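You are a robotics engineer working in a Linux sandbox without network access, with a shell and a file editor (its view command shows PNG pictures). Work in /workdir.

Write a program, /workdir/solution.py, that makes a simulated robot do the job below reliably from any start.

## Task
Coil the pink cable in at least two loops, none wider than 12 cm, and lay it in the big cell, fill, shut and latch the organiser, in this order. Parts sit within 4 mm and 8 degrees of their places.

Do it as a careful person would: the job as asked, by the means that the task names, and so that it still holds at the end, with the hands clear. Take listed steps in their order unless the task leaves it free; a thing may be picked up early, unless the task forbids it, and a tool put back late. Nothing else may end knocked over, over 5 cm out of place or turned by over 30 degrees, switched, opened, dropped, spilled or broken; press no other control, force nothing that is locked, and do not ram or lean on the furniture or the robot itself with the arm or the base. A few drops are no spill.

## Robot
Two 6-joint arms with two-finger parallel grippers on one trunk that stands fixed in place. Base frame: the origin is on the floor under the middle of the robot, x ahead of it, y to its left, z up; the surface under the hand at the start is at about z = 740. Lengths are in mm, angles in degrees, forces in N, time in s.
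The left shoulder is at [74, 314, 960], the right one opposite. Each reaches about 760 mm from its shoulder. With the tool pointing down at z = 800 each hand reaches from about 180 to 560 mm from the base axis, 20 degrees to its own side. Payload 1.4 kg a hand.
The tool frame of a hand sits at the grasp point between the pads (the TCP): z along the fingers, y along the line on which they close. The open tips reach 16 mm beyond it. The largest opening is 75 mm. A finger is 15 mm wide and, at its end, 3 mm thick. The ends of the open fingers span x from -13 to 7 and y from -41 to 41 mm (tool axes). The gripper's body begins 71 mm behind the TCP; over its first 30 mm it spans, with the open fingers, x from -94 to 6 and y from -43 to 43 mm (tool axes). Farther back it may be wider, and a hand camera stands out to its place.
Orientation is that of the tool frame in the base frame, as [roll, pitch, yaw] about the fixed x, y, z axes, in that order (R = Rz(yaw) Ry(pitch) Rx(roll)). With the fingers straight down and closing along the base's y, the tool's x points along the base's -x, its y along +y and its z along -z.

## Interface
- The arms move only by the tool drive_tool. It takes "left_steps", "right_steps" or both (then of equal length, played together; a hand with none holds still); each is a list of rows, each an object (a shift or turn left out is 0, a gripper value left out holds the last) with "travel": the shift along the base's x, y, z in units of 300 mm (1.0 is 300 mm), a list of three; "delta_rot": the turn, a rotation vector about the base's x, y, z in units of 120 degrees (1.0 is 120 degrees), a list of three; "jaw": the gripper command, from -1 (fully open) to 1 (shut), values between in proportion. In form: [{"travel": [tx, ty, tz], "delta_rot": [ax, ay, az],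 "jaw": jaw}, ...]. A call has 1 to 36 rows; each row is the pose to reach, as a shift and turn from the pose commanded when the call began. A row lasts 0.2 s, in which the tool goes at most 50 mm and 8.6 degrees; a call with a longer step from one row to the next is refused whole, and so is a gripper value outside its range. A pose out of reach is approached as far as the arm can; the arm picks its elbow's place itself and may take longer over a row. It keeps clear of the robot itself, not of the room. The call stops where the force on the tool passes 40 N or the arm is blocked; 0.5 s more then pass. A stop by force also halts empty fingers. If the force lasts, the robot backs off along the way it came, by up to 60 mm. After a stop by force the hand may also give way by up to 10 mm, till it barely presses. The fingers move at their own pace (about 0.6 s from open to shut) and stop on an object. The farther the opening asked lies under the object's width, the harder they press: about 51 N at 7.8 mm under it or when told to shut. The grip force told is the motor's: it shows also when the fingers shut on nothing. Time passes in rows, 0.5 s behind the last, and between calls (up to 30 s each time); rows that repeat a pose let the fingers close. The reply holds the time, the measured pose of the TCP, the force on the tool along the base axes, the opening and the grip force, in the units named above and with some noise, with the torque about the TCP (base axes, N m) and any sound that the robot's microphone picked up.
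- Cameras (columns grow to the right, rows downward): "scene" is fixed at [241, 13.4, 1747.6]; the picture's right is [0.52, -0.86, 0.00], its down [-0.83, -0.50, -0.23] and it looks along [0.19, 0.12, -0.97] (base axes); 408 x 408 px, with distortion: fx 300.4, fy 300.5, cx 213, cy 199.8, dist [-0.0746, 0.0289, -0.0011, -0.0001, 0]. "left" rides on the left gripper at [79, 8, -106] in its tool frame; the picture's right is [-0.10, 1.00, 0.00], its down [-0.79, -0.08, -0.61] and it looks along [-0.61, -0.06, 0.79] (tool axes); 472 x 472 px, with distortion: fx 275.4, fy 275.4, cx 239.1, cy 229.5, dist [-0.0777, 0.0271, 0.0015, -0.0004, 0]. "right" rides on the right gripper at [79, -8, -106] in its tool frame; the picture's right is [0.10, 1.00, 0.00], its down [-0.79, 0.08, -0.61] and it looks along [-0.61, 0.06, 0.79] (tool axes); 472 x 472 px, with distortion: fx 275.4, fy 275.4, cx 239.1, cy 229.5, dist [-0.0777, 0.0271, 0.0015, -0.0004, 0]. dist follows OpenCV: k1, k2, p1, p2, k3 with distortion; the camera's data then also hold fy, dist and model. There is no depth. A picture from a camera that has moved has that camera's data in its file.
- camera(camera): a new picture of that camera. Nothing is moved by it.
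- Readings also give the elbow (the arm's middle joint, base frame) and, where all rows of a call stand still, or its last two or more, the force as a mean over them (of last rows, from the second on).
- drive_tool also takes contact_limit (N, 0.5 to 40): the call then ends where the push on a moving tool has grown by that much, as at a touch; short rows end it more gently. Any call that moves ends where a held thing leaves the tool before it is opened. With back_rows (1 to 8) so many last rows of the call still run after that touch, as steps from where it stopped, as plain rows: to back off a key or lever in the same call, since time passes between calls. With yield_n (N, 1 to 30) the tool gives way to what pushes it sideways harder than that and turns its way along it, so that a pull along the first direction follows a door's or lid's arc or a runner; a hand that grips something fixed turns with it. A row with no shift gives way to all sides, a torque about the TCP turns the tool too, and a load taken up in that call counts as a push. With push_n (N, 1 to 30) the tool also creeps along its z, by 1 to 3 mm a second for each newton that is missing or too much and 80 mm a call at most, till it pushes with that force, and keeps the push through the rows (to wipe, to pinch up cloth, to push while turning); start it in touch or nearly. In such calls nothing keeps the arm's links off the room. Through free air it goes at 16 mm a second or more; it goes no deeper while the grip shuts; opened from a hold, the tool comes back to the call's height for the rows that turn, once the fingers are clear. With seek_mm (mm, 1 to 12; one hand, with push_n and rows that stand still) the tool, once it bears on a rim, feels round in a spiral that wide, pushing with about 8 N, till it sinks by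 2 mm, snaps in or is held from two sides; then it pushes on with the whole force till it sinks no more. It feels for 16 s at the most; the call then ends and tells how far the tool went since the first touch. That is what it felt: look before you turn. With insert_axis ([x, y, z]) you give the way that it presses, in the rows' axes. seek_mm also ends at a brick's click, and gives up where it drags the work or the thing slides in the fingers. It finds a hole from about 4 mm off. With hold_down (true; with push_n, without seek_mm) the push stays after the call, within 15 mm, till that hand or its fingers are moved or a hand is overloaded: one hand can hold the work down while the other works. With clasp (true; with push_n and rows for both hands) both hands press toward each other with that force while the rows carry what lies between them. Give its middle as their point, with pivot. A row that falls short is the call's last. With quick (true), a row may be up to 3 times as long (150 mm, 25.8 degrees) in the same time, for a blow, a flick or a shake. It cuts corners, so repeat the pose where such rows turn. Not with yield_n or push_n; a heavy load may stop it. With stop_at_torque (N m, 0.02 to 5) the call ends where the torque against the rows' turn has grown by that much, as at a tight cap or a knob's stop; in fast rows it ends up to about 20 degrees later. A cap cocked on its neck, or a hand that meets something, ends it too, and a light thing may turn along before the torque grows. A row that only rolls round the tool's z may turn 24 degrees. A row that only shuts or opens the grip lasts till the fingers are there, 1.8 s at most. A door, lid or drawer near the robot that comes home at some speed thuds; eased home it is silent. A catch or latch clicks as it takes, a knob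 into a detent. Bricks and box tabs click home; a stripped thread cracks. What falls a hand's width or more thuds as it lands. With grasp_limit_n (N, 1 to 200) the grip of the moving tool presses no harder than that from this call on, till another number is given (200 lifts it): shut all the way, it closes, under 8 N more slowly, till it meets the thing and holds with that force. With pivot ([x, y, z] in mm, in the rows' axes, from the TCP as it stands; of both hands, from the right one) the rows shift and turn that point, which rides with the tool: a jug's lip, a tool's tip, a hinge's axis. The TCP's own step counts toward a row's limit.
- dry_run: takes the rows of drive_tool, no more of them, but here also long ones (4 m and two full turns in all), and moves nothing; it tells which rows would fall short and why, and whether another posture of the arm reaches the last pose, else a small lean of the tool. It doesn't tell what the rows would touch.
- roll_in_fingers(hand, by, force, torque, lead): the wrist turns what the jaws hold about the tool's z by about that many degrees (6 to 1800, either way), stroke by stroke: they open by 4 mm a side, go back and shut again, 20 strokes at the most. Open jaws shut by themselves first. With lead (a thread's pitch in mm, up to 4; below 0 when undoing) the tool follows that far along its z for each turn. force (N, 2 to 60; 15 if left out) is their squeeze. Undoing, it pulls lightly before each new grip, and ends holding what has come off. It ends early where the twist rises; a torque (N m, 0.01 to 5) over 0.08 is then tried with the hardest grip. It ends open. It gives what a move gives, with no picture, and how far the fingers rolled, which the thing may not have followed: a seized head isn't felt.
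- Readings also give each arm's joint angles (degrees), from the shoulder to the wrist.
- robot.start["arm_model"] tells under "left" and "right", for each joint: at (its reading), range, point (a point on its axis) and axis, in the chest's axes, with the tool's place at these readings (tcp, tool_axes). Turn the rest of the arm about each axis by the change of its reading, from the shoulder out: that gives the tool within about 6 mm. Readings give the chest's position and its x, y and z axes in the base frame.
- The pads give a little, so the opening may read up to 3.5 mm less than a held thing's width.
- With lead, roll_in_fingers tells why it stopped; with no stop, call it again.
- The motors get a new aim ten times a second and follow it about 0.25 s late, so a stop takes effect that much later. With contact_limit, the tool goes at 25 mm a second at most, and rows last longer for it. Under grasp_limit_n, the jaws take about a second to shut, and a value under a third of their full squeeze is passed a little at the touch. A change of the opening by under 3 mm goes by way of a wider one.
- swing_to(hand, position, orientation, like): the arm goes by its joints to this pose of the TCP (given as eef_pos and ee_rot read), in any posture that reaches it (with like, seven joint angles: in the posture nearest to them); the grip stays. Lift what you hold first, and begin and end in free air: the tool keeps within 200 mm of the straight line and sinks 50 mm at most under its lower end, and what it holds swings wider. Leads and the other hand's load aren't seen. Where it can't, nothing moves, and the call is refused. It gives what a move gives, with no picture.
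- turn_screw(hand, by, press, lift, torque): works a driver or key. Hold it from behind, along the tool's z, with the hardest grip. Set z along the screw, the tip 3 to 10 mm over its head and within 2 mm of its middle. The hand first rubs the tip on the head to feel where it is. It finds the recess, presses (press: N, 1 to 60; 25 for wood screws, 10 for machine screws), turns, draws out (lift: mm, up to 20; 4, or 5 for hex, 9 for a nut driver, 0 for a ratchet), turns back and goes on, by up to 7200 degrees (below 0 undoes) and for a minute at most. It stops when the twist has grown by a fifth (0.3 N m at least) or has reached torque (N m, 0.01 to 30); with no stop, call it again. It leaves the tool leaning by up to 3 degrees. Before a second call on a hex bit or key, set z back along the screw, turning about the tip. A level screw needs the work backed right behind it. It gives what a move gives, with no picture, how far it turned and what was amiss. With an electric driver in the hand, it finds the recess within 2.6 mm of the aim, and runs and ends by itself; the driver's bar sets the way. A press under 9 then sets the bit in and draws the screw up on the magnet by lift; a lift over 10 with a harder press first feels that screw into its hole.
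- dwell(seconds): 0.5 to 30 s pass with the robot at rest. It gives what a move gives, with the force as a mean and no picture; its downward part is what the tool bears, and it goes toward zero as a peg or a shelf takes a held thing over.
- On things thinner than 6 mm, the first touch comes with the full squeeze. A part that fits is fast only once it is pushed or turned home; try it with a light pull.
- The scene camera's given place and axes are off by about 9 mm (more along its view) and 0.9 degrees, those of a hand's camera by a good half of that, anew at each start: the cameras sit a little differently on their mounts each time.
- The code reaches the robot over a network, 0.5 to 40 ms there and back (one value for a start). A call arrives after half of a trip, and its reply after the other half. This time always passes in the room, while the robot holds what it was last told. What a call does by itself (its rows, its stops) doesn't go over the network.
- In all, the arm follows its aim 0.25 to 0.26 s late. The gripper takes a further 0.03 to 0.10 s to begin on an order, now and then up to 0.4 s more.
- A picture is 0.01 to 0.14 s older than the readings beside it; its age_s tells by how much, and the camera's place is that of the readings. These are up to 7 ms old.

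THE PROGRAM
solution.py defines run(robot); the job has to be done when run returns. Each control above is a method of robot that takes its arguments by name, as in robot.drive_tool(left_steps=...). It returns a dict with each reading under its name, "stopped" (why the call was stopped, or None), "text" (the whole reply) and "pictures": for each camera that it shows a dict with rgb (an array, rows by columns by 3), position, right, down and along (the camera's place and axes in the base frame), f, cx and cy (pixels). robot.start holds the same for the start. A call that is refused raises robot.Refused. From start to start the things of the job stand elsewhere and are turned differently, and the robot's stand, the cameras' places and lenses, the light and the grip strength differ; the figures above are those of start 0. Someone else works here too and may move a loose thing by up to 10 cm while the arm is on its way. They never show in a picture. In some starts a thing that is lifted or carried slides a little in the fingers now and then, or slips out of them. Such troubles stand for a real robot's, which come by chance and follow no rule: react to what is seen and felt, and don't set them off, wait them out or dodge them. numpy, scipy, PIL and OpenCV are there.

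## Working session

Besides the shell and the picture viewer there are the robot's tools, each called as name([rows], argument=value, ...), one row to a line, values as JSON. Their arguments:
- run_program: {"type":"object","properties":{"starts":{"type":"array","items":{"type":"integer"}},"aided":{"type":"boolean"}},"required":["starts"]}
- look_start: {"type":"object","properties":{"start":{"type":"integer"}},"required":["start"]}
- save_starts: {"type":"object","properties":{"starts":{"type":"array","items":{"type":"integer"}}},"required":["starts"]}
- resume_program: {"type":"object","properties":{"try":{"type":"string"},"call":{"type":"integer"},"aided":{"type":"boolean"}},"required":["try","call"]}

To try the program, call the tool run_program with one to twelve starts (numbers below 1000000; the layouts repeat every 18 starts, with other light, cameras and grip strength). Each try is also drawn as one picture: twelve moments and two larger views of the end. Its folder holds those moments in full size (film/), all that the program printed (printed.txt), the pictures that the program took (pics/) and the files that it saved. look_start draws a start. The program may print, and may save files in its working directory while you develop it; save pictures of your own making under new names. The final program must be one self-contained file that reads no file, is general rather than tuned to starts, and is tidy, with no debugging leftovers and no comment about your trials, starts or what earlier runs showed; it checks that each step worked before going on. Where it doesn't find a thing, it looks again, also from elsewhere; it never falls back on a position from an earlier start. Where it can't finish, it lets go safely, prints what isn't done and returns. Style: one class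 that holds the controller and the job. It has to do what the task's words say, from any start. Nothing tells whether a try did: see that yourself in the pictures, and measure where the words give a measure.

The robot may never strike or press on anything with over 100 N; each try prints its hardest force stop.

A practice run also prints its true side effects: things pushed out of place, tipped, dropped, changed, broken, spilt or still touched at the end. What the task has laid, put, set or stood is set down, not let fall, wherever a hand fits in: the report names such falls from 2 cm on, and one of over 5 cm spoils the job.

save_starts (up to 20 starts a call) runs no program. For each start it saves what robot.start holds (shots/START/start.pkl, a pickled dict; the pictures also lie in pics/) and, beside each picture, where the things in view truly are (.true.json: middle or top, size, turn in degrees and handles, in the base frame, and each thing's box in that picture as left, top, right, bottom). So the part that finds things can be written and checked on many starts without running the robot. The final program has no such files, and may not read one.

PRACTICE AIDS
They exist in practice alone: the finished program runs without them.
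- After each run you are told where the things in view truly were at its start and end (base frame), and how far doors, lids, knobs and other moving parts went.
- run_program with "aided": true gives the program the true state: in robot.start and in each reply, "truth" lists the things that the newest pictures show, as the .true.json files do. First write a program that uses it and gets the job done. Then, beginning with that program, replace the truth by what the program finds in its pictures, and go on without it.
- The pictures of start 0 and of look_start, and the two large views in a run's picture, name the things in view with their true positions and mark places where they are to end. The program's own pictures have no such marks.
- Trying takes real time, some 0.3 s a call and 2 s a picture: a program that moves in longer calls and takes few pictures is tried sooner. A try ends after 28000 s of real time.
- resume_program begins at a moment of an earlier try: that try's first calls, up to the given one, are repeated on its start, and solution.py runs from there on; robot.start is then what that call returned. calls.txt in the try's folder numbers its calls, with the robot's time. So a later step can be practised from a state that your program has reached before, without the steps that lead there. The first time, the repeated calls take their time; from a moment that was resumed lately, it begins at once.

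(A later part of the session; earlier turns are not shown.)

```bash
cd /workdir && sed -n 420,830p dev/job.py
```

```text
    def spot_box(self, view, centre=(330, 20), radius=190, yaws=np.arange(-50, 51, 2.0), lifts=(0,)):
        """Score and pose (x, y, heading, seeming lift) of the best match of the organiser's rim in a view."""
        centre, best, half = np.array(centre, float), (0.0, None), radius + 150
        for yaw, lift in product(yaws, lifts):
            top = self.overhead(view, view['bright'], centre, half, RIM + lift, yaw, 2.0, np.nan)
            ridges = []
            for axis in (0, 1):
                ridge = np.nan_to_num(top - np.maximum(np.roll(top, 2, axis), np.roll(top, -2, axis)))
                ridge = ndi.uniform_filter1d(np.clip(ridge, -0.03, 0.08), 7, 1 - axis)
                ridges.append(ndi.maximum_filter1d(ridge, 3, axis).clip(0))
            score = 0
            for (a, b), weight in zip(LINES[:RIM_LINES, :, 1::-1], (1, 1, 1, 1, 2, 2)):
                axis, length = int(a[0] != b[0]), int(np.linalg.norm(b - a) / 2)
                line = ndi.uniform_filter1d(ridges[axis], length, 1 - axis) * length * weight
                score = score + np.roll(line, -np.round((a + b) / 4).astype(int), (0, 1))
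            score = score[75:-75, 75:-75]
            if score.max() > best[0]:
                back, left = (np.array(np.unravel_index(score.argmax(), score.shape)) - radius // 2) * 2.0
                best = score.max(), np.r_[centre + back * heading(yaw) + left * heading(yaw + 90), yaw, lift]
        return best

    def edges(self, view, box, lines, reach):
        """Points on the organiser's lines, each with the nearest bright ridge in the view and the normal there."""
        counts = (np.linalg.norm(lines[:, 1] - lines[:, 0], axis=1) / 4).astype(int)
        points = np.vstack([np.linspace(a, b, n) for (a, b), n in zip(lines, counts)])
        ahead = points + np.repeat((lines[:, 1] - lines[:, 0]) / counts[:, None], counts, 0)
        pixels = self.project(view, self.placed(points, box))
        along = self.project(view, self.placed(ahead, box)) - pixels
        along /= np.linalg.norm(along, axis=1)[:, None] + 1e-9
        normal = np.c_[-along[:, 1], along[:, 0]]
        offsets = np.arange(-reach - 3, reach + 3.1, 0.5)
        across = pixels[:, None] + offsets[:, None] * normal[:, None]
        profile = np.mean([ndi.map_coordinates(view['bright'], (across + k * along[:, None]).T[::-1], order=1,
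                                               cval=np.nan).T for k in (-2, 0, 2)], 0)
        flanks = profile[:, :-12], profile[:, 12:]
        ridge = np.nan_to_num(profile[:, 6:-6] - 0.6 * np.maximum(*flanks) - 0.4 * np.minimum(*flanks))
        offsets = offsets[6:-6]
        peak = (ridge * np.exp(-0.5 * (offsets / reach) ** 2)).argmax(1)
        inner = np.clip(peak, 1, len(offsets) - 2)
        before, top, after = (ridge[np.arange(len(ridge)), inner + k] for k in (-1, 0, 1))
        offset = offsets[inner] + np.clip(0.25 * (before - after) / np.minimum(before - 2 * top + after, -1e-6), -.5, .5)
        good = (top > 0.04) & (peak == inner)
        return points[good], (pixels + offset[:, None] * normal)[good], normal[good]

    def edge_terms(self, view, box, found):
        """Distances of found edges from the model's, and their slopes for the arm's errors and the box's pose."""
        points, pixels, normal = found
        hand, (pos, rot) = view['hand'], self.camera(view)
        world = self.placed(points, box)
        now = self.project(view, world, (pos, rot))
        slope = np.stack([((self.project(view, world + 0.1 * e, (pos, rot)) - now) * normal).sum(1) / 0.1
                          for e in np.eye(3)], 1)
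        _, tool, pivots, axes = self.chain(hand, view['angles'] + self.error[hand][:6])

        def about(pivot, axis):
            return np.radians((np.cross(axis, world - pivot) * slope).sum(1))
        arm = np.c_[np.transpose([-about(p, a) for p, a in zip(pivots, axes)]), -slope @ tool,
                    np.transpose([-about(pos, a) for a in tool.T])]
        return ((pixels - now) * normal).sum(1), arm, np.c_[slope[:, :2], about(np.r_[box[:2], 0], [0, 0, 1]), slope[:, 2]]

    def fingertips(self, views):
        """Pixels of the two open fingertips, which stand dark in all the views of one hand."""
        grey = np.percentile([view['rgb'].mean(2) / np.median(view['rgb'][:200]) for view in views], 75, 0)
        found = []
        for x, y in np.round(self.tip_pixels(views[0])).astype(int):
            patch = ndi.gaussian_filter(grey[y - 40:y + 60, x - 45:x + 45], 0.7)
            level = 0.55 * np.percentile(patch[-25:], 25) + 0.45 * np.percentile(patch[:25], 15)
            labels = ndi.label(ndi.binary_opening(patch < level, np.ones((2, 2))))[0]
            rows, cols = np.nonzero(labels == np.bincount(labels[-1], minlength=2)[1:].argmax() + 1)
            found.append([cols[rows < rows.min() + 3].mean() + x - 45, rows.min() + y - 40.5])
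        return np.array(found)

    def tip_pixels(self, view):
        """Where the open fingertips should show in a view."""
        pos, rot = self.corrected(view['hand'], view['angles'], *view['tool'])
        return self.project(view, pos + np.array([[6, -39, 15.5], [6, 39, 15.5]]) @ rot.T)

    def tip_terms(self, view, found):
        """Distances of the found fingertips from the model's, and their slopes for the camera's mount."""
        error, now, slopes = self.error[view['hand']], self.tip_pixels(view), []
        for k in range(6, 12):
            error[k] += 0.01
            slopes.append((self.tip_pixels(view) - now).ravel() / 0.01)
            error[k] -= 0.01
        return (found - now).ravel(), np.transpose(slopes)

    def calibrate(self, views):
        """Fit both arms' joint offsets and camera mounts, and the organiser's pose, to its lines in the views."""
        self.box = np.median([view['box'][:3] for view in views], 0)
        prior = np.r_[np.tile([2.0] * 5 + [3.0] + [3.5] * 3 + [0.5] * 3, 2), 100, 100, 100] ** -2.0
        own = [[view for view in views if view['hand'] == hand] for hand in HANDS]
        tips = [self.fingertips(some) for some in own]
        for first, (count, reach) in enumerate(((RIM_LINES, 6), (RIM_LINES, 8), (RIM_LINES, 5), (None, 5), (None, 3.5),
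                                                (None, 2.5), (None, 2.5))):
            found = [self.edges(view, self.box if first else view['box'], LINES[:count], reach) for view in views]
            for scale in (4, 1, 0.4) if first else (100, 10, 3, 1):
                normal = np.diag(prior)
                pull = -prior * np.r_[self.error['left'], self.error['right'], 0, 0, 0]
                for view, edges in zip(views, found):
                    miss, arm, box = self.edge_terms(view, self.box, edges)
                    jac = np.zeros((len(miss), 27))
                    jac[:, 12 * HANDS.index(view['hand']):][:, :12], jac[:, 24:] = arm, box[:, :3]
                    weighted = jac.T * 0.25 / (1 + (miss / (scale * reach / 2)) ** 2)
                    normal, pull = normal + weighted @ jac, pull + weighted @ miss
                    view['fit'] = int((np.abs(miss) < 1).sum())
                for k, (some, seen) in enumerate(zip(own, tips)):
                    (miss, jac), mount = self.tip_terms(some[0], seen), slice(12 * k + 6, 12 * k + 12)
                    if abs(miss[1] - miss[3]) < 5 and abs(miss[0] - miss[2]) < 18:
                        normal[mount, mount] += 10 * jac.T @ jac
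                        pull[mount] += 10 * jac.T @ miss
                step = np.linalg.solve(normal, pull)
                self.error = {hand: self.error[hand] + step[12 * k:12 * k + 12] for k, hand in enumerate(HANDS)}
                self.box = self.box + step[24:]

    def register(self, views, box):
        """Match the organiser in each view and calibrate; again from the result while some views do not fit."""
        for attempt in range(3):
            for view in views:
                view['score'], view['box'] = self.spot_box(view, box[:2], 60, box[2] + np.arange(-14, 15, 2.0),
                                                           np.arange(-32, 33, 8.0))
            good = [view for view in views if view['score'] > 14]
            if any(sum(view['hand'] == hand for view in good) < 3 for hand in HANDS):
                return False
            self.calibrate(good)
            box = self.box
            if min(view['fit'] for view in good) > 200:
                break
        return np.median([view['fit'] for view in good]) > 150

    def relocate(self, view, radius=100, swing=24):
        """Take the organiser's pose anew from one view; False if that does not show it."""
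        score, box = self.spot_box(view, self.box[:2], radius, self.box[2] + np.arange(-swing, swing + 1, 2.0))
        if score < 10:
            self.note('no box', score)
            return False
        for count, reach in ((RIM_LINES, 6), (BODY_LINES, 4), (BODY_LINES, 2.5), (BODY_LINES, 2.5)):
            found = self.edges(view, box, LINES[:count], reach)
            for scale in (4, 1, 0.4):
                miss, _, jac = self.edge_terms(view, box, found)
                weighted = jac.T / (1 + (miss / (scale * reach / 2)) ** 2)
                box = box + np.linalg.solve(weighted @ jac + 0.2 * np.eye(4), weighted @ miss - [0, 0, 0, 0.2 * box[3]])
        self.note('relocate', round(score), np.sum(np.abs(miss) < 1), box[:3] - self.box, round(box[3], 1))
        if np.sum(np.abs(miss) < 1) < 50:
            return False
        self.box, self.lift = box[:3], box[3]
        return True

    def search_box(self):
        """A first guess at the organiser's pose."""
        for hand in HANDS:
            for point in ((300, 50), (370, 60), (310, -60), (310, 180), (450, 0)):
                view = self.look(hand, point, lean=10, height=960)
                score, found = self.spot_box(view) if view else (0, None)
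                if score > 20:
                    return found
            self.park(hand)
        raise self.Failed('the organiser was not found')

    def survey(self):
        """Find the organiser and calibrate both arms on it."""
        for higher in (0, 25, -15):
            for hand in sorted(HANDS, key=lambda h: -SIDE[h] * self.pose(h)[0][1]):
                self.park(hand)
            views, box = [], self.search_box()
            middle = self.placed([30, 25, TABLE], box)
            for hand, side in SIDE.items():
                self.park(OTHER[hand])
                for swing, lean, roll, height in ((70, 0, 0, 930), (45, 20, 0, 940), (20, 0, 18, 890), (0, 0, 0, 870),
                                                  (-10, 25, 0, 900), (-45, 0, -12, 910), (-70, 0, 0, 930)):
                    views.append(self.look(hand, middle, yaw=self.radial(hand, middle) + side * swing, lean=lean,
                                           roll=side * roll, height=height + higher))
            self.park('right')
            views = list(filter(None, views))
            if self.register(views, box):
                self.target = {hand: self.chain(hand, self.aims[hand] + self.error[hand][:6])[:2] for hand in HANDS}
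                self.note('box', self.box, [(round(view['score']), view.get('fit')) for view in views], *self.error.values())
                return views
            self.error = {hand: np.zeros(12) for hand in HANDS}
        raise self.Failed('the arms could not be calibrated on the organiser')

    # ---------------------------------------------------------------- the pink cable

    def pink_map(self, view, centre, half, height=TABLE + 3):
        """How pink the table is round a place, one cell a millimetre; not a number where the view misses it."""
        return self.overhead(view, view['pink'], np.asarray(centre, float), half, height, fill=np.nan)

    def plugs(self, view, centre, half, height=TABLE + 5, thinnest=3.7):
        """The pink plugs in a view, widest first, as (middle of the body, heading that it points to, width)."""
        top = self.pink_map(view, centre, half, height)
        mask = np.nan_to_num(top) > max(0.3, 0.55 * np.percentile(top[top > 0.3], 90) if np.any(top > 0.3) else 1)
        depth = ndi.distance_transform_edt(mask)
        labels, count = ndi.label(ndi.gaussian_filter(depth, 1.0) > thinnest)
        cells, found = np.argwhere(mask), []
        for label in range(1, count + 1):
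            middle = np.average(np.argwhere(labels == label), 0, depth[labels == label] ** 2)
            offsets = cells - middle
            reach = np.linalg.norm(offsets, axis=1)
            rays = middle + np.arange(9, 23)[:, None, None] * heading(np.arange(0, 360, 6.0)).T
            filled = ndi.uniform_filter1d(ndi.map_coordinates(mask * 1.0, rays.T, order=1).mean(1), 3, mode='wrap')
            course = 6.0 * np.argmax(filled - 0.6 * np.roll(filled, 30))
            ring = (reach > 15) & (reach < 21)
            neck = offsets[ring & (offsets @ heading(course) > 0.87 * reach)]
            width = 2 * depth[labels == label].max() - 1
            unseen = np.isnan(top[tuple(slice(max(int(c) - 18, 0), int(c) + 19) for c in middle)]).any()
            if len(neck) > 3 and not unseen and width < 24 and (width > 10.4 or ring.sum() < 1.3 * len(neck)):
                found.append((np.asarray(centre)[:2] + middle - half, bearing(-neck.mean(0)), width))
        return sorted(found, key=lambda plug: -plug[2])

    def own_plug(self, view, centre, half, sense, height=TABLE + 5):
        """The plug of one half of the cable in a view, told by its width and by where it was last; or None."""
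        def doubt(plug, side):
            return min(np.linalg.norm(plug[0] - self.ends[side]), 150) / 55 + abs(plug[2] - PLUG_WIDTH[side]) / 2.5
        for thinnest, reach in ((3.7, np.inf), (2.6, 80)) if view else ():         # on its edge a plug looks thin
            own = [plug for plug in self.plugs(view, centre, half, height, thinnest)
                   if doubt(plug, sense) < doubt(plug, -sense) and np.linalg.norm(plug[0] - self.ends[sense]) < reach]
            if own:
                plug = min(own, key=lambda plug: doubt(plug, sense))
                self.note('own', sense, np.round(plug[0] - self.box[:2]), round(plug[2], 1), round(doubt(plug, sense), 1), round(doubt(plug, -sense), 1))
                self.ends[sense] = plug[0]
                return plug
        return None

    def find_plug(self, sense):
        """The plug of one half of the cable, looked for first where it was last; or None."""
        last = self.ends[sense]
        places = [last + place for place in ([0, 0], [-50, -60], [50, -100])]
        for place in places + [self.box[:2] + place for place in ([70, -300], [130, -180], [0, -380], [150, -400], [60, -50])]:
            view = self.look('right', place, yaw=0.6 * self.radial('right', place), lean=10, height=950)
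            plug = self.own_plug(view, place, 220, sense)
            if plug:
                return plug
        return None

    def cable_map(self, views):
        """Pink map of the right half of the table from several views, and the plugs that they show."""
        top, plugs = 0.0, []
        for place, view in views:
            top = np.fmax(top, self.pink_map(view, MAP_CENTRE, MAP_HALF, self.draped))
            plugs += [plug + (np.linalg.norm(plug[0] - place),) for plug in self.plugs(view, place, 200)]
        kept = []
        for plug in sorted(plugs, key=lambda plug: plug[3]):
            if all(np.linalg.norm(plug[0] - other[0]) > 18 for other in kept):
                kept.append(plug[:3])
        return top, sorted(kept, key=lambda plug: -plug[2])

    @staticmethod
    def trace(top, cell, course, length, corners=None):
        """Cells, 4 mm apart, of the pinkest smooth line from a cell of a map, and how pink each is; it may have corners."""
        score = ndi.gaussian_filter(np.clip(np.nan_to_num(top, nan=0.35), 0, 0.7), 1.0)
        swings = np.arange(-21, 22, 3.5)
        cells, courses, totals, steps = np.array([cell], float), np.array([course], float), np.zeros(1), []
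        for along in np.arange(4, length, 4):
            stiff = corners is not None and np.abs(np.array(corners) - along).min() > 15
            courses = (courses[:, None] + swings).ravel()
            cells = np.repeat(cells, len(swings), 0) + 4 * heading(courses).T
            pink = ndi.map_coordinates(score, cells.T, order=1)
            totals = (totals[:, None] - (0.003 if stiff else 0.0005) * swings ** 2).ravel() + pink - 0.8 * (pink < 0.15)
            order = np.argsort(-totals)
            bins = np.round(np.c_[cells / 3, courses / 12][order]).astype(int) @ [1 << 24, 1 << 12, 1]
            keep = order[np.sort(np.unique(bins, return_index=True)[1])[:300]]
            cells, courses, totals = cells[keep], courses[keep], totals[keep]
            steps.append((cells, pink[keep], keep // len(swings)))
        best, line = 0, []
        for cells, pink, parents in steps[::-1]:
            line.append([*cells[best], pink[best]])
            best = parents[best]
        return np.array(line)[::-1, :2], np.array(line)[::-1, 2]

    def cable(self):
        """The cable as it lies, as points 4 mm apart from the wide plug on, or None."""
        near, far = 255, np.clip(self.box[0] + 160, 440, 510)
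        views, origin = [], MAP_CENTRE - MAP_HALF
        for places in ([(near, -30), (far, -60), (far, -290), (near, -270)], [(near, -470), (far, -470)]):
            for x, y in places:
                place = np.array([x, self.box[1] + y])
                view = self.look('right', place, yaw=0.6 * self.radial('right', place), lean=5, height=950)
                views += [(place, view)] if view else []
            if views and len(views) <= 4:
                self.relocate(views[0][1])
            top, plugs = self.cable_map(views)
            for point, pointing, width in plugs:
                cells, pink = self.trace(top, point - 12 * heading(pointing) - origin, pointing + 180, CABLE)
                line = cells + origin
                lost = (pink < 0.25) & (line[:, 0] > 205)
                ends = [other for other in plugs if other[0] is not point and np.linalg.norm(other[0] - line[-1]) < 45]
                self.note('cable', np.round(point), round(pointing), round(width), lost.sum(), len(ends))
                whole = lost.sum() < 12 and ends
                if whole or width > 14 and lost[:130].sum() < 8 and (len(views) > 4 or pink[:130].min() > 0.2):
                    line = line[::-1] if whole and ends[0][2] > width + 1.5 else line
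                    self.plot(top, line - origin)
                    return line
        self.plot(top, np.zeros((0, 2)))
        return None

    def local(self, points):
        """How far places lie behind and to the left of the middle of the big cell."""
        return tuple((np.asarray(points)[..., :2] - self.box[:2]) @ heading(self.box[2] + k) for k in (0, 90))

    def off_box(self, points):
        """How far places lie outside the open organiser, seen from above."""
        back, left = self.local(points)
        return np.hypot(np.maximum(np.abs(back - 68) - 138, 0), np.maximum(np.abs(left - 33.5) - 102, 0))

    def in_cell(self, points):
        """How far places lie inside the walls of the big cell."""
        back, left = self.local(points)
        return np.minimum(61 - np.abs(back), 65 - np.abs(left))

    def draped(self, points):
        """The likely height of cable that lies over these places."""
        return np.interp(self.off_box(points), (10, 110), (RIM + 3, TABLE + 3))

    def relief(self, points):
        """Height of the table and the open organiser under these places, its walls taken thick."""
        back, left = self.local(points)
        lid = RIM - 0.146 * (back - HINGE)
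        return np.select([self.in_cell(points) > 4, (np.abs(back) < 70) & (np.abs(left - 33.5) < 107),
                          (np.abs(back - 130) < 55) & (np.abs(left - 33.5) < 94), self.off_box(points) < 6],
                         [TABLE + 2, RIM, lid - 6, lid], TABLE)

    def clears_box(self, pos, rot, width):
        """Whether the fingers, open this wide, keep off the organiser."""
        edge = np.vstack([np.linspace([x0, side * (width / 2 + 3), TIP], [x1, side * (width / 2 + 14), -71], 12)
                          for x0, x1 in ((-9, -94), (7, 7)) for side in (-1, 1)])
        points = pos + edge @ rot.T
        return np.all(points[:, 2] > np.where(self.relief(points) > TABLE + 2, self.relief(points) - 3, 0))

    def strand_grip(self, hand, line, indices, leans, flips=(0,), asides=(0, -15, 15)):
        """The first of these points of the cable that a hand can pinch cleanly, with its heading, the yaw and the lean."""
        for k in indices:
            others = np.delete(line, slice(max(k - 9, 0), k + 10), 0)
            if np.linalg.norm(others - line[k], axis=1).min() < 22 or self.relief(line[k]) == RIM:
                continue
            surface = RIM - 8 if self.in_cell(line[k]) > 0 else self.relief(line[k])
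            course = bearing(line[k - 3] - line[k + 3])
            for aside, lean, flip in product(asides, leans, flips):
                rot = facing(course + flip + aside, lean)
                pos = self.resting(hand, line[k], rot, 28, surface)
                if self.clears_box(pos, rot, 28) and all(self.reachable(hand, pos + shift, rot, 6) for shift in ([-8, 0, -8], [0, 0, 50])):
                    return k, course, course + flip + aside, lean
        return None

    def locate_strand(self, point, course, hands, thick):
        """Place in space of the strand or plug near a point, from a view on either side of it, or None."""
        across = np.r_[heading(course + 90), 0]
        for side, hand, aside in product((0, 12, -12, 24, -24), hands, (0, 35, -35, -70, 70)):
            goals = [self.aim(hand, point, yaw=self.radial(hand, point) + aside, height=885,
                              tilt=turn(np.r_[heading(course), 0], side + tilt)) for tilt in (-15, 15)]
            if all(goals) and abs(np.subtract(*(pos + rot @ CAMERA for pos, rot in goals)) @ across) > 95:
                break
        else:
            self.note('no stereo')
            return None
        views = []
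        for goal in goals:
            self.move(hand, *goal, jaw=75, hold=1)
            views.append(self.picture(hand))
        if hand != hands[0]:
            self.park(hand)
        best = (0.0, None)
        for height, swing in product(np.arange(TABLE + 3, 815, 2.5), np.arange(-20, 21, 4.0)):
            first, second = (self.overhead(view, view['pink'], point, (14 - thick // 3, 22), height, course + swing).clip(0, 0.8)
                             for view in views)
            match = ndi.uniform_filter1d(np.nan_to_num(np.fmin(first, second)).mean(0), thick | 1) - 0.003 * np.abs(np.arange(-22, 23))
            if match.max() > best[0]:
                best = match.max(), np.r_[point + (match.argmax() - 22) * heading(course + swing + 90), height]
        self.note('strand', hand, point, round(course), round(best[0], 2), best[1])
        return best[1] if best[0] > 0.25 else None

    def strand_pose(self, hand, point, rot, width):
        """The lowest place of a hand whose open fingers stand round a point of the cable and clear of the organiser, or None."""
        for depth in (8, 5, 2):
            pos = self.resting(hand, point, rot, width, max(point[2] - depth, self.relief(point)))
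            if self.clears_box(pos - [0, 0, self.level[hand]], rot, width):
                return pos
        return None

    def pinch_strand(self, hand, point, rot, thick=3):
        """Pinch the cable at a point in space, on the table or off it; False if there is no room or more is caught."""
        width, floor = 24 + thick, float(self.relief(point))
        pos = self.strand_pose(hand, point, rot, width)
        if pos is None or not self.approach(hand, pos, rot, jaw=width):
            self.note('no room', point)
            return False
        if point[2] < floor + 9:
            self.pinch(hand, point, rot, width, floor, firmly=floor < RIM)
        else:
            self.move(hand, pos + [0, 0, 25], rot, step=25)
            lag = np.clip(self.pose(hand)[0] - self.target[hand][0], -8, 8)
            self.move(hand, pos - lag, step=15, hold=1)
            self.move(hand, jaw=0 if rot[2, 2] < -0.94 else 1.3, hold=3)
        if self.opening(hand) > thick + 3:
            self.note('caught', self.opening(hand))
            self.let_go(hand)
            return False
        return True

    def holds(self, hand):
        """Whether the pink cable is seen to leave a hand's shut fingertips."""
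        view = self.picture(hand)
        pos, rot = self.pose(hand)
        x, y = np.round(self.project(view, pos + rot @ [10, 0, 13])).astype(int)
        width = 2 * ndi.distance_transform_edt(view['pink'][y - 20:y + 21, x - 20:x + 21] > 0.3)[8:-8, 8:-8]
        self.note('holds', hand, round(width.max(), 1), np.sum(width > 6.5), self.opening(hand), self.reply[hand + '_grip_force'])
        return np.sum(width > 6.5) > 12 or 0.6 < self.opening(hand) < 6 and self.reply[hand + '_grip_force'] > 4

    def approach(self, hand, pos, rot, **options):
        """Go to a place above a pose, clear of all that lies on the table."""
        for up in (100, 80, 65, 50):
            if self.reachable(hand, pos + [0, 0, up], rot, 1):
                break
```

```bash
cd /workdir && sed -n 830,1230p dev/job.py
```

```text
                break
        return self.move(hand, pos + [0, 0, up], rot, **options)

    def bow(self, along):
        """Place and heading on the curve that the cable should lie in, this far from the cell toward the wide plug."""
        steps = np.linspace(0, along, 40)
        courses = np.clip(45 - np.degrees(steps / 105), -90, 100)
        return self.box[:2] + heading(courses).mean(1) * along, courses[-1]

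    def take_middle(self):
        """Draw the cable across the big cell and pinch its middle; gives the cable and the index of that point."""
        wanted = int(MIDDLE / 4)
        near = sorted(range(wanted - 70, wanted + 25), key=lambda k: abs(k - wanted))
        missed = True
        for attempt in range(9):
            line = self.cable()
            if line is None:
                continue
            grip = final = None
            if not missed:
                self.park('right')
                grip = final = self.strand_grip('left', line, [k for k in near[:9] if self.off_box(line[k]) < 60], (PITCH,))
                grip = grip or self.strand_grip('left', line, near[:40], (0, -12, 12), (0, 180))
                grip = grip or self.strand_grip('left', line, near, (0, -12, 12, 24), (0, 180))
                self.note('left grip', grip and (4 * (grip[0] - wanted), line[grip[0]] - self.box[:2], np.round(grip[1:])))
            if grip is None:
                pointing, missed = bearing(line[0] - line[2]), False
                self.fetch((line[0] + 12 * heading(pointing), pointing, 16))
                continue
            k, course, yaw, lean = grip
            point = np.r_[line[k], TABLE + 2] if self.off_box(line[k]) > 110 else self.locate_strand(line[k], course, HANDS, 3)
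            missed = point is None or not self.pinch_strand('left', point, facing(yaw, lean))
            if not missed:
                self.rise('left', 820)
                missed = not self.holds('left')
                if missed:
                    self.let_go('left')
            if not missed:
                if final:
                    return line, k
                spot, new = self.bow(4 * (wanted - k))
                turned = self.radial('left', line[k]) + wrap(yaw - self.radial('left', line[k]))
                self.sweep('left', [(*line[k], 815, turned), (*(spot + 25 * heading(new + 45)), 830, turned + wrap(new - course)),
                                    (*spot, RIM + 14, turned + wrap(new - course))], lean)
                self.let_go('left', 30)
            self.park('left')
        raise self.Failed('the middle of the pink cable could not be gripped')

    def fetch(self, plug):
        """Draw the cable toward the organiser by its wide plug, and lay that down again on the right."""
        grip = self.grip_plug(plug, 0)
        if grip:
            yaw, lean, _ = grip
            cell, spot = self.box[:2], self.parking()
            self.sweep('right', [(*self.tip('right')[:2], 830, yaw), (*(cell + [20, -60]), 930, 50), (*(cell + [50, 150]), 980, 60),
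                                 (*(cell + [120, 100]), 930, 10), (spot[0] + 15, cell[1] - 20, 870, -60),
                                 (*spot, 790, -90), (*spot, TABLE + 7, -90)], lean)
            self.let_go('right')

    def parking(self):
        """Where the wide plug lies out of the way."""
        return np.array([min(self.box[0] + 180, 525), self.box[1] - 200])

    def sweep(self, hand, waypoints, pitch=0.0, wish=(0.0, 0.0), **options):
        """Carry the fingertips through (x, y, z, yaw), leaning as needed and turning as far as the wrist goes."""
        waypoints = np.array(waypoints, float)
        dense = [waypoints[0]]
        for a, b in zip(waypoints, waypoints[1:]):
            count = int(max(np.linalg.norm((b - a)[:3]) / 80, abs(b[3] - a[3]) / 24)) + 1
            dense += list(np.linspace(a, b, count + 1)[1:])
        goals, lean, leans = [], np.array(wish, float), []
        for *point, yaw in dense[::-1]:
            radial = self.radial(hand, point)
            for room, choices in ((132, 5), (126, 5), (120, 5), (114, 30), (108, 90), (96, 130)):
                turned = np.clip(yaw, radial - room, radial + room)
                found = self.posture(hand, np.array(point), turned, pitch, 0.7 * lean + 0.3 * np.array(wish), choices)
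                if found:
                    *goal, lean = found
                    goals.append(goal)
                    leans.append((round(turned), *lean))
                    break
            else:
                leans.append((round(yaw), 'none'))
        self.note('sweep', [l for l in leans[::-1] if l[1] == 'none' or np.hypot(*l[1:]) > 42], leans[-1], leans[0])
        return bool(goals) and self.drive(hand, *goals[::-1], **options)

    def posture(self, hand, point, yaw, pitch, wish, choices=60):
        """The pose with the fingertips at a point whose lean is nearest to a wished one, with that lean."""
        for lean in LEANS[np.argsort(np.linalg.norm(LEANS - wish, axis=1))][:choices]:
            rot = spin([-lean[1], lean[0], 0]) @ facing(yaw, pitch)
            if self.reachable(hand, point - rot @ PAD, rot):
                return point - rot @ PAD, rot, lean
        return None

    def settle(self, hand):
        """Make up for the joints' give, so that the hand truly stands where it was sent."""
        pos, rot = self.target[hand]
        self.move(hand, pos + np.clip(pos - self.pose(hand)[0], -12, 12), step=20)

    def sink(self, hand, height):
        """Make up for the joints' give on the way down, so that the fingertips are truly this low."""
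        self.move(hand, self.target[hand][0] + [0, 0, np.clip(height - self.tip(hand)[2], -14, 0)], step=5)

    def anchor(self, yaw, radius, height, roll=42.0):
        """Hold the middle of the cable over the side of the big cell, the left hand leaning out of the way; False if it cannot."""
        options = product((0, 6, 12, 20, 30), (0, 8, 16), (0, -8, -16, 8, -26))
        for back, less, more in sorted(options, key=lambda option: 1.5 * option[0] + option[1] + abs(option[2]) / 2):
            course = yaw - back * np.sign(yaw - 10)
            rot = turn(np.r_[heading(course), 0], less - roll) @ facing(course, PITCH + more)
            pos = np.r_[self.box[:2] + radius * heading(course + 90), TABLE + height] - rot @ PAD
            if self.reachable('left', pos - [8, 0, 0], rot):
                self.move('left', pos, rot, step=25)
                self.settle('left')
                return True
        self.note('no anchor', yaw, radius, height)
        return False

    def plug_stance(self, point, pointing, sense, width=36):
        """Yaw and lean of the right hand on a plug: turned as far against the sense as it goes, else along the plug."""
        radial, point = self.radial('right', point), np.r_[point, TABLE][:3]
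        most = 162 if width <= 30 else 140
        first = radial - sense * most + sense * ((sense * (pointing - radial) + most) % 180) if sense else pointing
        options = product((0, 180) if sense else (0,), range(0, most - 112, 7), (0, 12, -12, 24, -24, 36, 46))
        for flip, aside, lean in sorted(options, key=lambda option: option[0] + 2 * option[1] + abs(option[2])):
            yaw = first + sense * flip - aside * np.sign(first - radial)
            rot = facing(yaw, lean)
            pos = self.strand_pose('right', point, rot, width)
            if (pos is not None and (pos + np.array([[-130, 0, -130], CAMERA]) @ rot.T)[:, 0].max() < max(570, point[0] + 45)
                    and all(self.reachable('right', pos + [0, 0, up], rot) for up in (-8, 50))):
                return yaw, lean, first + sense * flip
        return None

    def grip_plug(self, plug, sense):
        """Grip a plug with the right hand, after a closer look; gives the hand's yaw and lean and the plug's heading."""
        point, _, width = plug
        view = self.look('right', point, yaw=0.6 * self.radial('right', point), height=880)
        near = [seen for seen in (self.plugs(view, point, 110) if view else []) if abs(seen[2] - width) < 3.5]
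        point, pointing, _ = min(near or [plug], key=lambda seen: np.linalg.norm(seen[0] - point))
        raised = self.off_box(point) < 25
        point = self.locate_strand(point, pointing, ['right'], int(width)) if raised else np.r_[point, TABLE + 4]
        stance = point is not None and self.plug_stance(point, pointing, sense, 38)
        self.note('grip', point, round(pointing), stance)
        if not stance or not self.pinch_strand('right', point, facing(*stance[:2]), 14):
            return None
        if self.opening('right') < 5:
            self.let_go('right', 30)
            return None
        return *stance[:2], pointing + stance[0] - stance[2]

    def let_go(self, hand, wider=12):
        self.grip(hand, self.opening(hand) + wider, hold=1)
        pos, rot = self.target[hand]
        self.move(hand, pos - 70 * rot[:, 2] if rot[2, 2] < -0.8 else pos + [0, 0, 70], step=25)

    def park_plug(self):
        """Lay the wide plug out of the way of the small one."""
        for attempt in range(3):
            plug = self.find_plug(-1)
            grip = plug and self.grip_plug(plug, 0)
            if grip:
                spot = self.ends[-1] = self.parking()
                self.sweep('right', [(*self.tip('right')[:2], 800, grip[0]), (*spot, 800, -85), (*spot, TABLE + 7, -85)], grip[1])
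                self.let_go('right')
                return

    def draw_aside(self, line, length):
        """Draw the small plug away from the wide one, by the cable behind it."""
        if min(np.linalg.norm(line[-1] - place) for place in (line[0], self.parking())) > 130:
            return
        for k in (-30, -40, -22):
            course = bearing(line[k + 3] - line[k - 3])
            point = self.locate_strand(line[k], course, ['right'], 3)
            stance = point is not None and self.plug_stance(point[:2], course, 0, 27)
            if stance and self.pinch_strand('right', np.r_[point[:2], TABLE + 2], facing(*stance[:2])):
                spot = self.tip('left')[:2] + (length + 4 * k - 45) * heading(-88)
                self.put_down([(*point[:2], TABLE + 25, stance[0]), (*spot, TABLE + 25, -45), (*spot, TABLE + 6, -45)], stance[1])
                self.ends[1] = spot + [40, -70]
                return

    def straighten(self, sense, length):
        """Draw one half of the cable out by its plug or, where that cannot be gripped, by a strand."""
        plug = self.find_plug(sense)
        grip = plug and self.grip_plug(plug, -sense)
        self.note('straighten', grip)
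        if not grip:
            self.pull_clear(sense)
            return
        (yaw, lean, pointing), pull, kinks = grip, LOBES[sense]['pull'], len(self.kinks[sense])
        spot = self.ends[sense] = self.tip('left')[:2] + (length - 50 - 45 * kinks) * heading(pull)
        goal, height = yaw - sense * (wrap(sense * (pointing - pull) - 80 * kinks - 20) + 70), 70
        if self.in_cell(plug[0]) > -30:
            goal, height = yaw - sense * 200, 170
        self.put_down([(*plug[0], TABLE + height, yaw), (*spot, TABLE + 60, goal), (*spot, TABLE + 7, goal)], lean)

    def pull_clear(self, sense):
        """Draw one half of the cable a little away from the organiser, by the free strand nearest to its plug."""
        centre = (self.ends[sense] + self.placed([-130, 0, 0])[:2]) / 2
        view = self.look('right', centre, yaw=0.6 * self.radial('right', centre), height=930)
        cells = np.argwhere(np.nan_to_num(self.pink_map(view, centre, 150)) > 0.35) + centre - 150 if view else np.zeros((0, 2))
        for point in sorted(cells[self.off_box(cells) > 25], key=lambda cell: np.linalg.norm(cell - self.ends[sense]))[:600:20]:
            near = cells[np.linalg.norm(cells - point, axis=1) < 19]
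            point = near.mean(0)
            axes = np.linalg.svd(near - point)[2]
            stance = len(near) > 80 and np.abs((near - point) @ axes[1]).max() < 7 and self.plug_stance(point, bearing(axes[0]), sense, 27)
            if stance:
                point = self.locate_strand(point, bearing(axes[0]), ['right'], 3)
                if point is not None and self.pinch_strand('right', point, facing(*stance[:2])):
                    shift, (yaw, lean, _) = np.r_[70 * heading(self.box[2] - 90)], stance
                    self.put_down([(*point[:2], TABLE + 70, yaw), (*(point[:2] + shift), TABLE + 60, yaw), (*(point[:2] + shift), TABLE + 6, yaw)], lean)
                    self.ends[sense] = self.ends[sense] + shift
                self.note('pull clear', point)
                return

    def tail(self, sense):
        """The last stretch of one half of the cable, as points 4 mm apart from its plug on, with all the pink near it."""
        plug = self.find_plug(sense)
        if plug is None or self.in_cell(plug[0]) > 0:
            return None
        centre = plug[0] - 35 * heading(plug[1])
        yaw = 0.6 * self.radial('right', centre)
        view = self.look('right', centre - 45 * heading(yaw), yaw=yaw, height=915)
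        plug = self.own_plug(view, centre, 130, sense)
        if plug is None:
            return None
        point, pointing, _ = plug
        top = self.pink_map(view, centre, 180, TABLE + 2)
        cells, pink = self.trace(top, point - 12 * heading(pointing) - centre + 180, pointing + 180, 170, [0] + self.kinks[sense])
        self.show(view, centre, 180, cells)
        return cells + centre - 180, pink, np.argwhere(np.nan_to_num(top) > 0.3) + centre - 180

    def grip_tail(self, sense, along):
        """Pinch the bare cable about this far behind a plug; gives the stretch ahead, the hand's yaw and lean and the cable's heading."""
        found = self.tail(sense)
        if found is None:
            self.note('no tail')
            return None
        line, pink, cells = found
        for k in sorted(range(max(int(along / 4) - 4, 3), int(along / 4) + 4), key=lambda k: abs(4 * k + 4 - along)):
            course = bearing(line[k - 2] - line[k + 2])
            offsets = cells - line[k]
            beside = np.abs(offsets @ heading(course + 90))[np.abs(offsets @ heading(course)) < 13]
            width = min(30.0, 2 * beside[beside > 8].min(initial=99) - 10)
            clear = width > 15 and self.off_box(line[k]) > 12 and pink[k] > 0.38 and np.mean(pink[:k + 3] > 0.25) > 0.85
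            stance = clear and self.plug_stance(line[k], course, sense, width)
            if stance:
                break
        else:
            self.note('no tail grip', along, line[k] - self.box[:2], round(width), np.mean(pink[:k + 3] > 0.25))
            return None
        yaw, lean, parallel = stance
        rot = facing(yaw, lean)
        self.approach('right', self.resting('right', line[k], rot, width, TABLE), rot)
        opening = self.pinch('right', line[k], rot, width)
        self.note('tail', 4 * k + 4, np.round(line[k] - self.box[:2]), round(course), 'yaw', round(yaw), lean, round(width), opening, 'bend', round(sense * wrap(bearing(line[0] - line[6]) - bearing(line[14] - line[24]))))
        if opening > 5.5:
            self.let_go('right')
            return None
        end = line[0] + (31 - 4 * sense) * heading(bearing(line[0] - line[2]))
        return (np.vstack([end, line[:k]]) - line[k]) @ turn('z', parallel - yaw)[:2, :2], yaw, lean, course + yaw - parallel

    def put_down(self, way, lean):
        """Carry the cable along a way that ends on the table, and leave it there."""
        self.sweep('right', way, lean)
        self.sink('right', TABLE + 6)
        self.let_go('right', 16)

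    def turn_round(self, sense, length, grip, yaw):
        """Lay the held end down turned toward the cell, for a new grip from the other side, its hook clear of the organiser."""
        ahead, gripped, lean, course = grip
        plan, tip = LOBES[sense], self.tip('right')[:2]
        self.anchor(plan['anchor'][0], plan['aside'], plan['anchor'][2])
        for reach in np.arange(0.62 * length, length - 36, 4):
            at = self.tip('left')[:2] + reach * heading(plan['drop'])
            turned = min(sense * (self.radial('right', at) + 85 - plan['drop']) % 360, 120 + 0.75 * (length - reach))
            hooks = np.array([at + ahead @ turn('z', course - plan['drop'] - sense * less)[:2, :2] for less in np.linspace(turned - 60, turned, 7)])
            if self.off_box(hooks).min() > 16:
                break
        goal = yaw + 90 * sense + wrap(plan['drop'] + sense * (turned - 90) - (course + yaw - gripped))
        self.note('turn round', round(length), round(reach), round(turned), round(self.off_box(hooks).min()), round(yaw), round(goal))
        self.put_down([(*tip, TABLE + 30, yaw), (*(at + [10 * sense, -8]), TABLE + 50, goal - 15 * sense), (*at, TABLE + 6, goal)], lean)
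        self.ends[sense] = hooks[2, 0]

    def tauten(self, pull):
        """Creep along a heading till the cable holds the right hand back; gives the distance between the hands, or None."""
        for step in range(12):
            before = self.tip('right')[:2] @ heading(pull)
            self.move('right', self.target['right'][0] + np.r_[9 * heading(pull), 0], step=9)
            if step and self.tip('right')[:2] @ heading(pull) - before < 4.5:
                return (self.tip('right') - self.tip('left'))[:2] @ heading(pull)
        return None

    def kink(self, sense, length):
        """Bend the end of one half of the cable, so that it keeps a hook, and leave that turned toward the cell."""
        plan, pull = LOBES[sense], LOBES[sense]['pull']
        for kink in plan['kinks'][len(self.kinks[sense]):]:
            for attempt in range(6):
                grip = self.grip_tail(sense, kink[0])
                if not grip:
                    if attempt % 2:
                        self.straighten(sense, length)
                    continue
                (ahead, yaw, lean, course), held = grip, self.tip('left')[:2]
                straight, along = yaw + wrap(pull - course), 4 * len(ahead)
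                spot = self.ends[sense] = held + (length - along - 25) * heading(pull)
                self.sweep('right', [(*self.tip('right')[:2], TABLE + 12, yaw), (*spot, TABLE + 12, straight + 15 * sense)], lean)
                reach = self.tauten(pull)
                self.note('taut', reach and round(reach + along), round(length))
                if reach:
                    break
                self.put_down([(*spot, TABLE + 8, straight)], lean)
                self.check_anchor()
            else:
                raise self.Failed('the end of the pink cable could not be gripped')
            spot, length, bent = held + (reach - 10) * heading(pull), reach + along - 5, straight + sense * kink[1]
            self.sweep('right', [(*(spot + 10 * heading(pull)), TABLE + 12, straight + 40 * sense), (*spot, TABLE + 12, bent)], lean)
            self.kinks[sense].append(along + 5)
            spot = self.ends[sense] = spot - 35 * heading(pull) + 10 * heading(pull + 90 * sense)
            if kink == plan['kinks'][-1]:
                self.sweep('right', [(*spot, TABLE + 20, bent)], lean)
                self.turn_round(sense, length - along, grip, bent)
            else:
                self.put_down([(*spot, TABLE + 8, bent - 10 * sense)], lean)

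    def check_anchor(self):
        if not self.holds('left'):
            raise self.Failed('the pink cable slipped from the left hand')

    def hook_shift(self, point, hook):
        """The least shift of a place for the right hand with which the hook that it holds lies inside the big cell."""
        shifts = np.array(list(product(range(-40, 41, 4), repeat=2)), float)
        spots = point + shifts
        tight = (np.maximum(7 - self.in_cell(spots[:, None] + hook).min(1), 0) + 2 * np.maximum(21 - self.in_cell(spots), 0)
                 + 2 * np.maximum(58 - np.linalg.norm(spots - self.tip('left')[:2], axis=1), 0))
        best = np.argmin(np.linalg.norm(shifts, axis=1) + 4 * tight)
        self.note('hook', np.round(self.local(point)), np.round(self.local(point + hook[0])), shifts[best], round(tight[best]))
        return shifts[best]

    def lay(self, sense, grip, turned):
        """Raise the held end high, turn it round and lower it into the big cell, so that its half forms a loop."""
        (ahead, yaw, lean, _), plan = grip, LOBES[sense]
        way = np.array([(x * sense, y, TABLE + z, yaw + sense * max(0, plan['total'] - short - turned)) for x, y, z, short in plan['path']])
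        way[:, :2] = self.box[:2] + way[:, :2] @ turn('z', -plan['yaw'])[:2, :2]
        self.sweep('right', [(*self.tip('right')[:2], TABLE + 50, yaw), way[0]], lean, (0, -15))
        if not self.holds('right'):
            self.let_go('right')
            return False
        self.anchor(plan['yaw'], *plan['hold'][0])
        swing = sense * min(sense * (way[-1, 3] - yaw), sense * (self.radial('right', self.box) - yaw) + 126)
        hook = ahead @ turn('z', -swing)[:2, :2]
        way[-3:, :2] += np.outer((0.5, 1, 1), self.hook_shift(way[-1, :2], hook))
        self.sweep('right', way, lean, (0, -15))
        self.anchor(plan['yaw'], *plan['hold'][1])
        self.sink('right', TABLE + 10)
        self.ends[sense] = way[-1, :2] + 0.6 * hook[0]
        self.let_go('right')
        return True

    def lobe(self, sense, length):
        """Make one half of the cable into a loop in the big cell, while the left hand holds the middle."""
        plan = LOBES[sense]
        self.anchor(*plan['anchor'])
        self.kink(sense, length)
        self.view_cell()
        for stroke in range(10):
            grip = self.grip_tail(sense, HOLD)
            if not grip:
                if stroke % 2:
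                    self.straighten(sense, length)
                continue
            ahead, yaw, _, course = grip
            turned = 250 + wrap(sense * (course - plan['yaw'] - 90 - 90 * sense) - 250)
            room = sense * (self.radial('right', self.box) - yaw) + 120
            self.note('stroke', sense, 'turned', round(turned), 'can', round(turned + room))
            if turned + room < plan['total'] - 45:
                self.turn_round(sense, length - 4 * len(ahead) - 20, grip, yaw)
            elif self.lay(sense, grip, turned):
                if self.lies_inside(sense):
                    return
                self.note('REDO')
                self.check_anchor()
                self.anchor(*plan['anchor'])
                self.straighten(sense, length)
        raise self.Failed('the pink cable could not be laid in a loop')

    def view_cell(self, hand='right'):
        """Look down on the big cell, as straight as a hand can, and take the organiser's pose anew."""
        goals = [self.aim(hand, self.box[:2], yaw=self.box[2] - SIDE[hand] * aside, lean=lean, height=height)
                 for aside, lean, height in product((0, 25, -25, -50, 50), (-14, -8), (920, 895))]
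        goals = sorted(filter(None, goals), key=lambda goal: np.linalg.norm((goal[0] + goal[1] @ CAMERA - self.box)[:2]) // 25)
        for goal in goals[:5:2]:
            self.move(hand, *goal, jaw=75, hold=1)
            view = self.picture(hand)
            if self.relocate(view):
                return view
        raise self.Failed('the organiser was not found again')

    def inside(self, view, places):
        """How far inside the big cell's walls something may be that shows at these places on the level of their top."""
        eye = self.camera(view)[0]
        return np.maximum(self.in_cell(places), self.in_cell(eye[:2] + (places - eye[:2]) * (eye[2] - TABLE - 4) / (eye[2] - RIM)))
```

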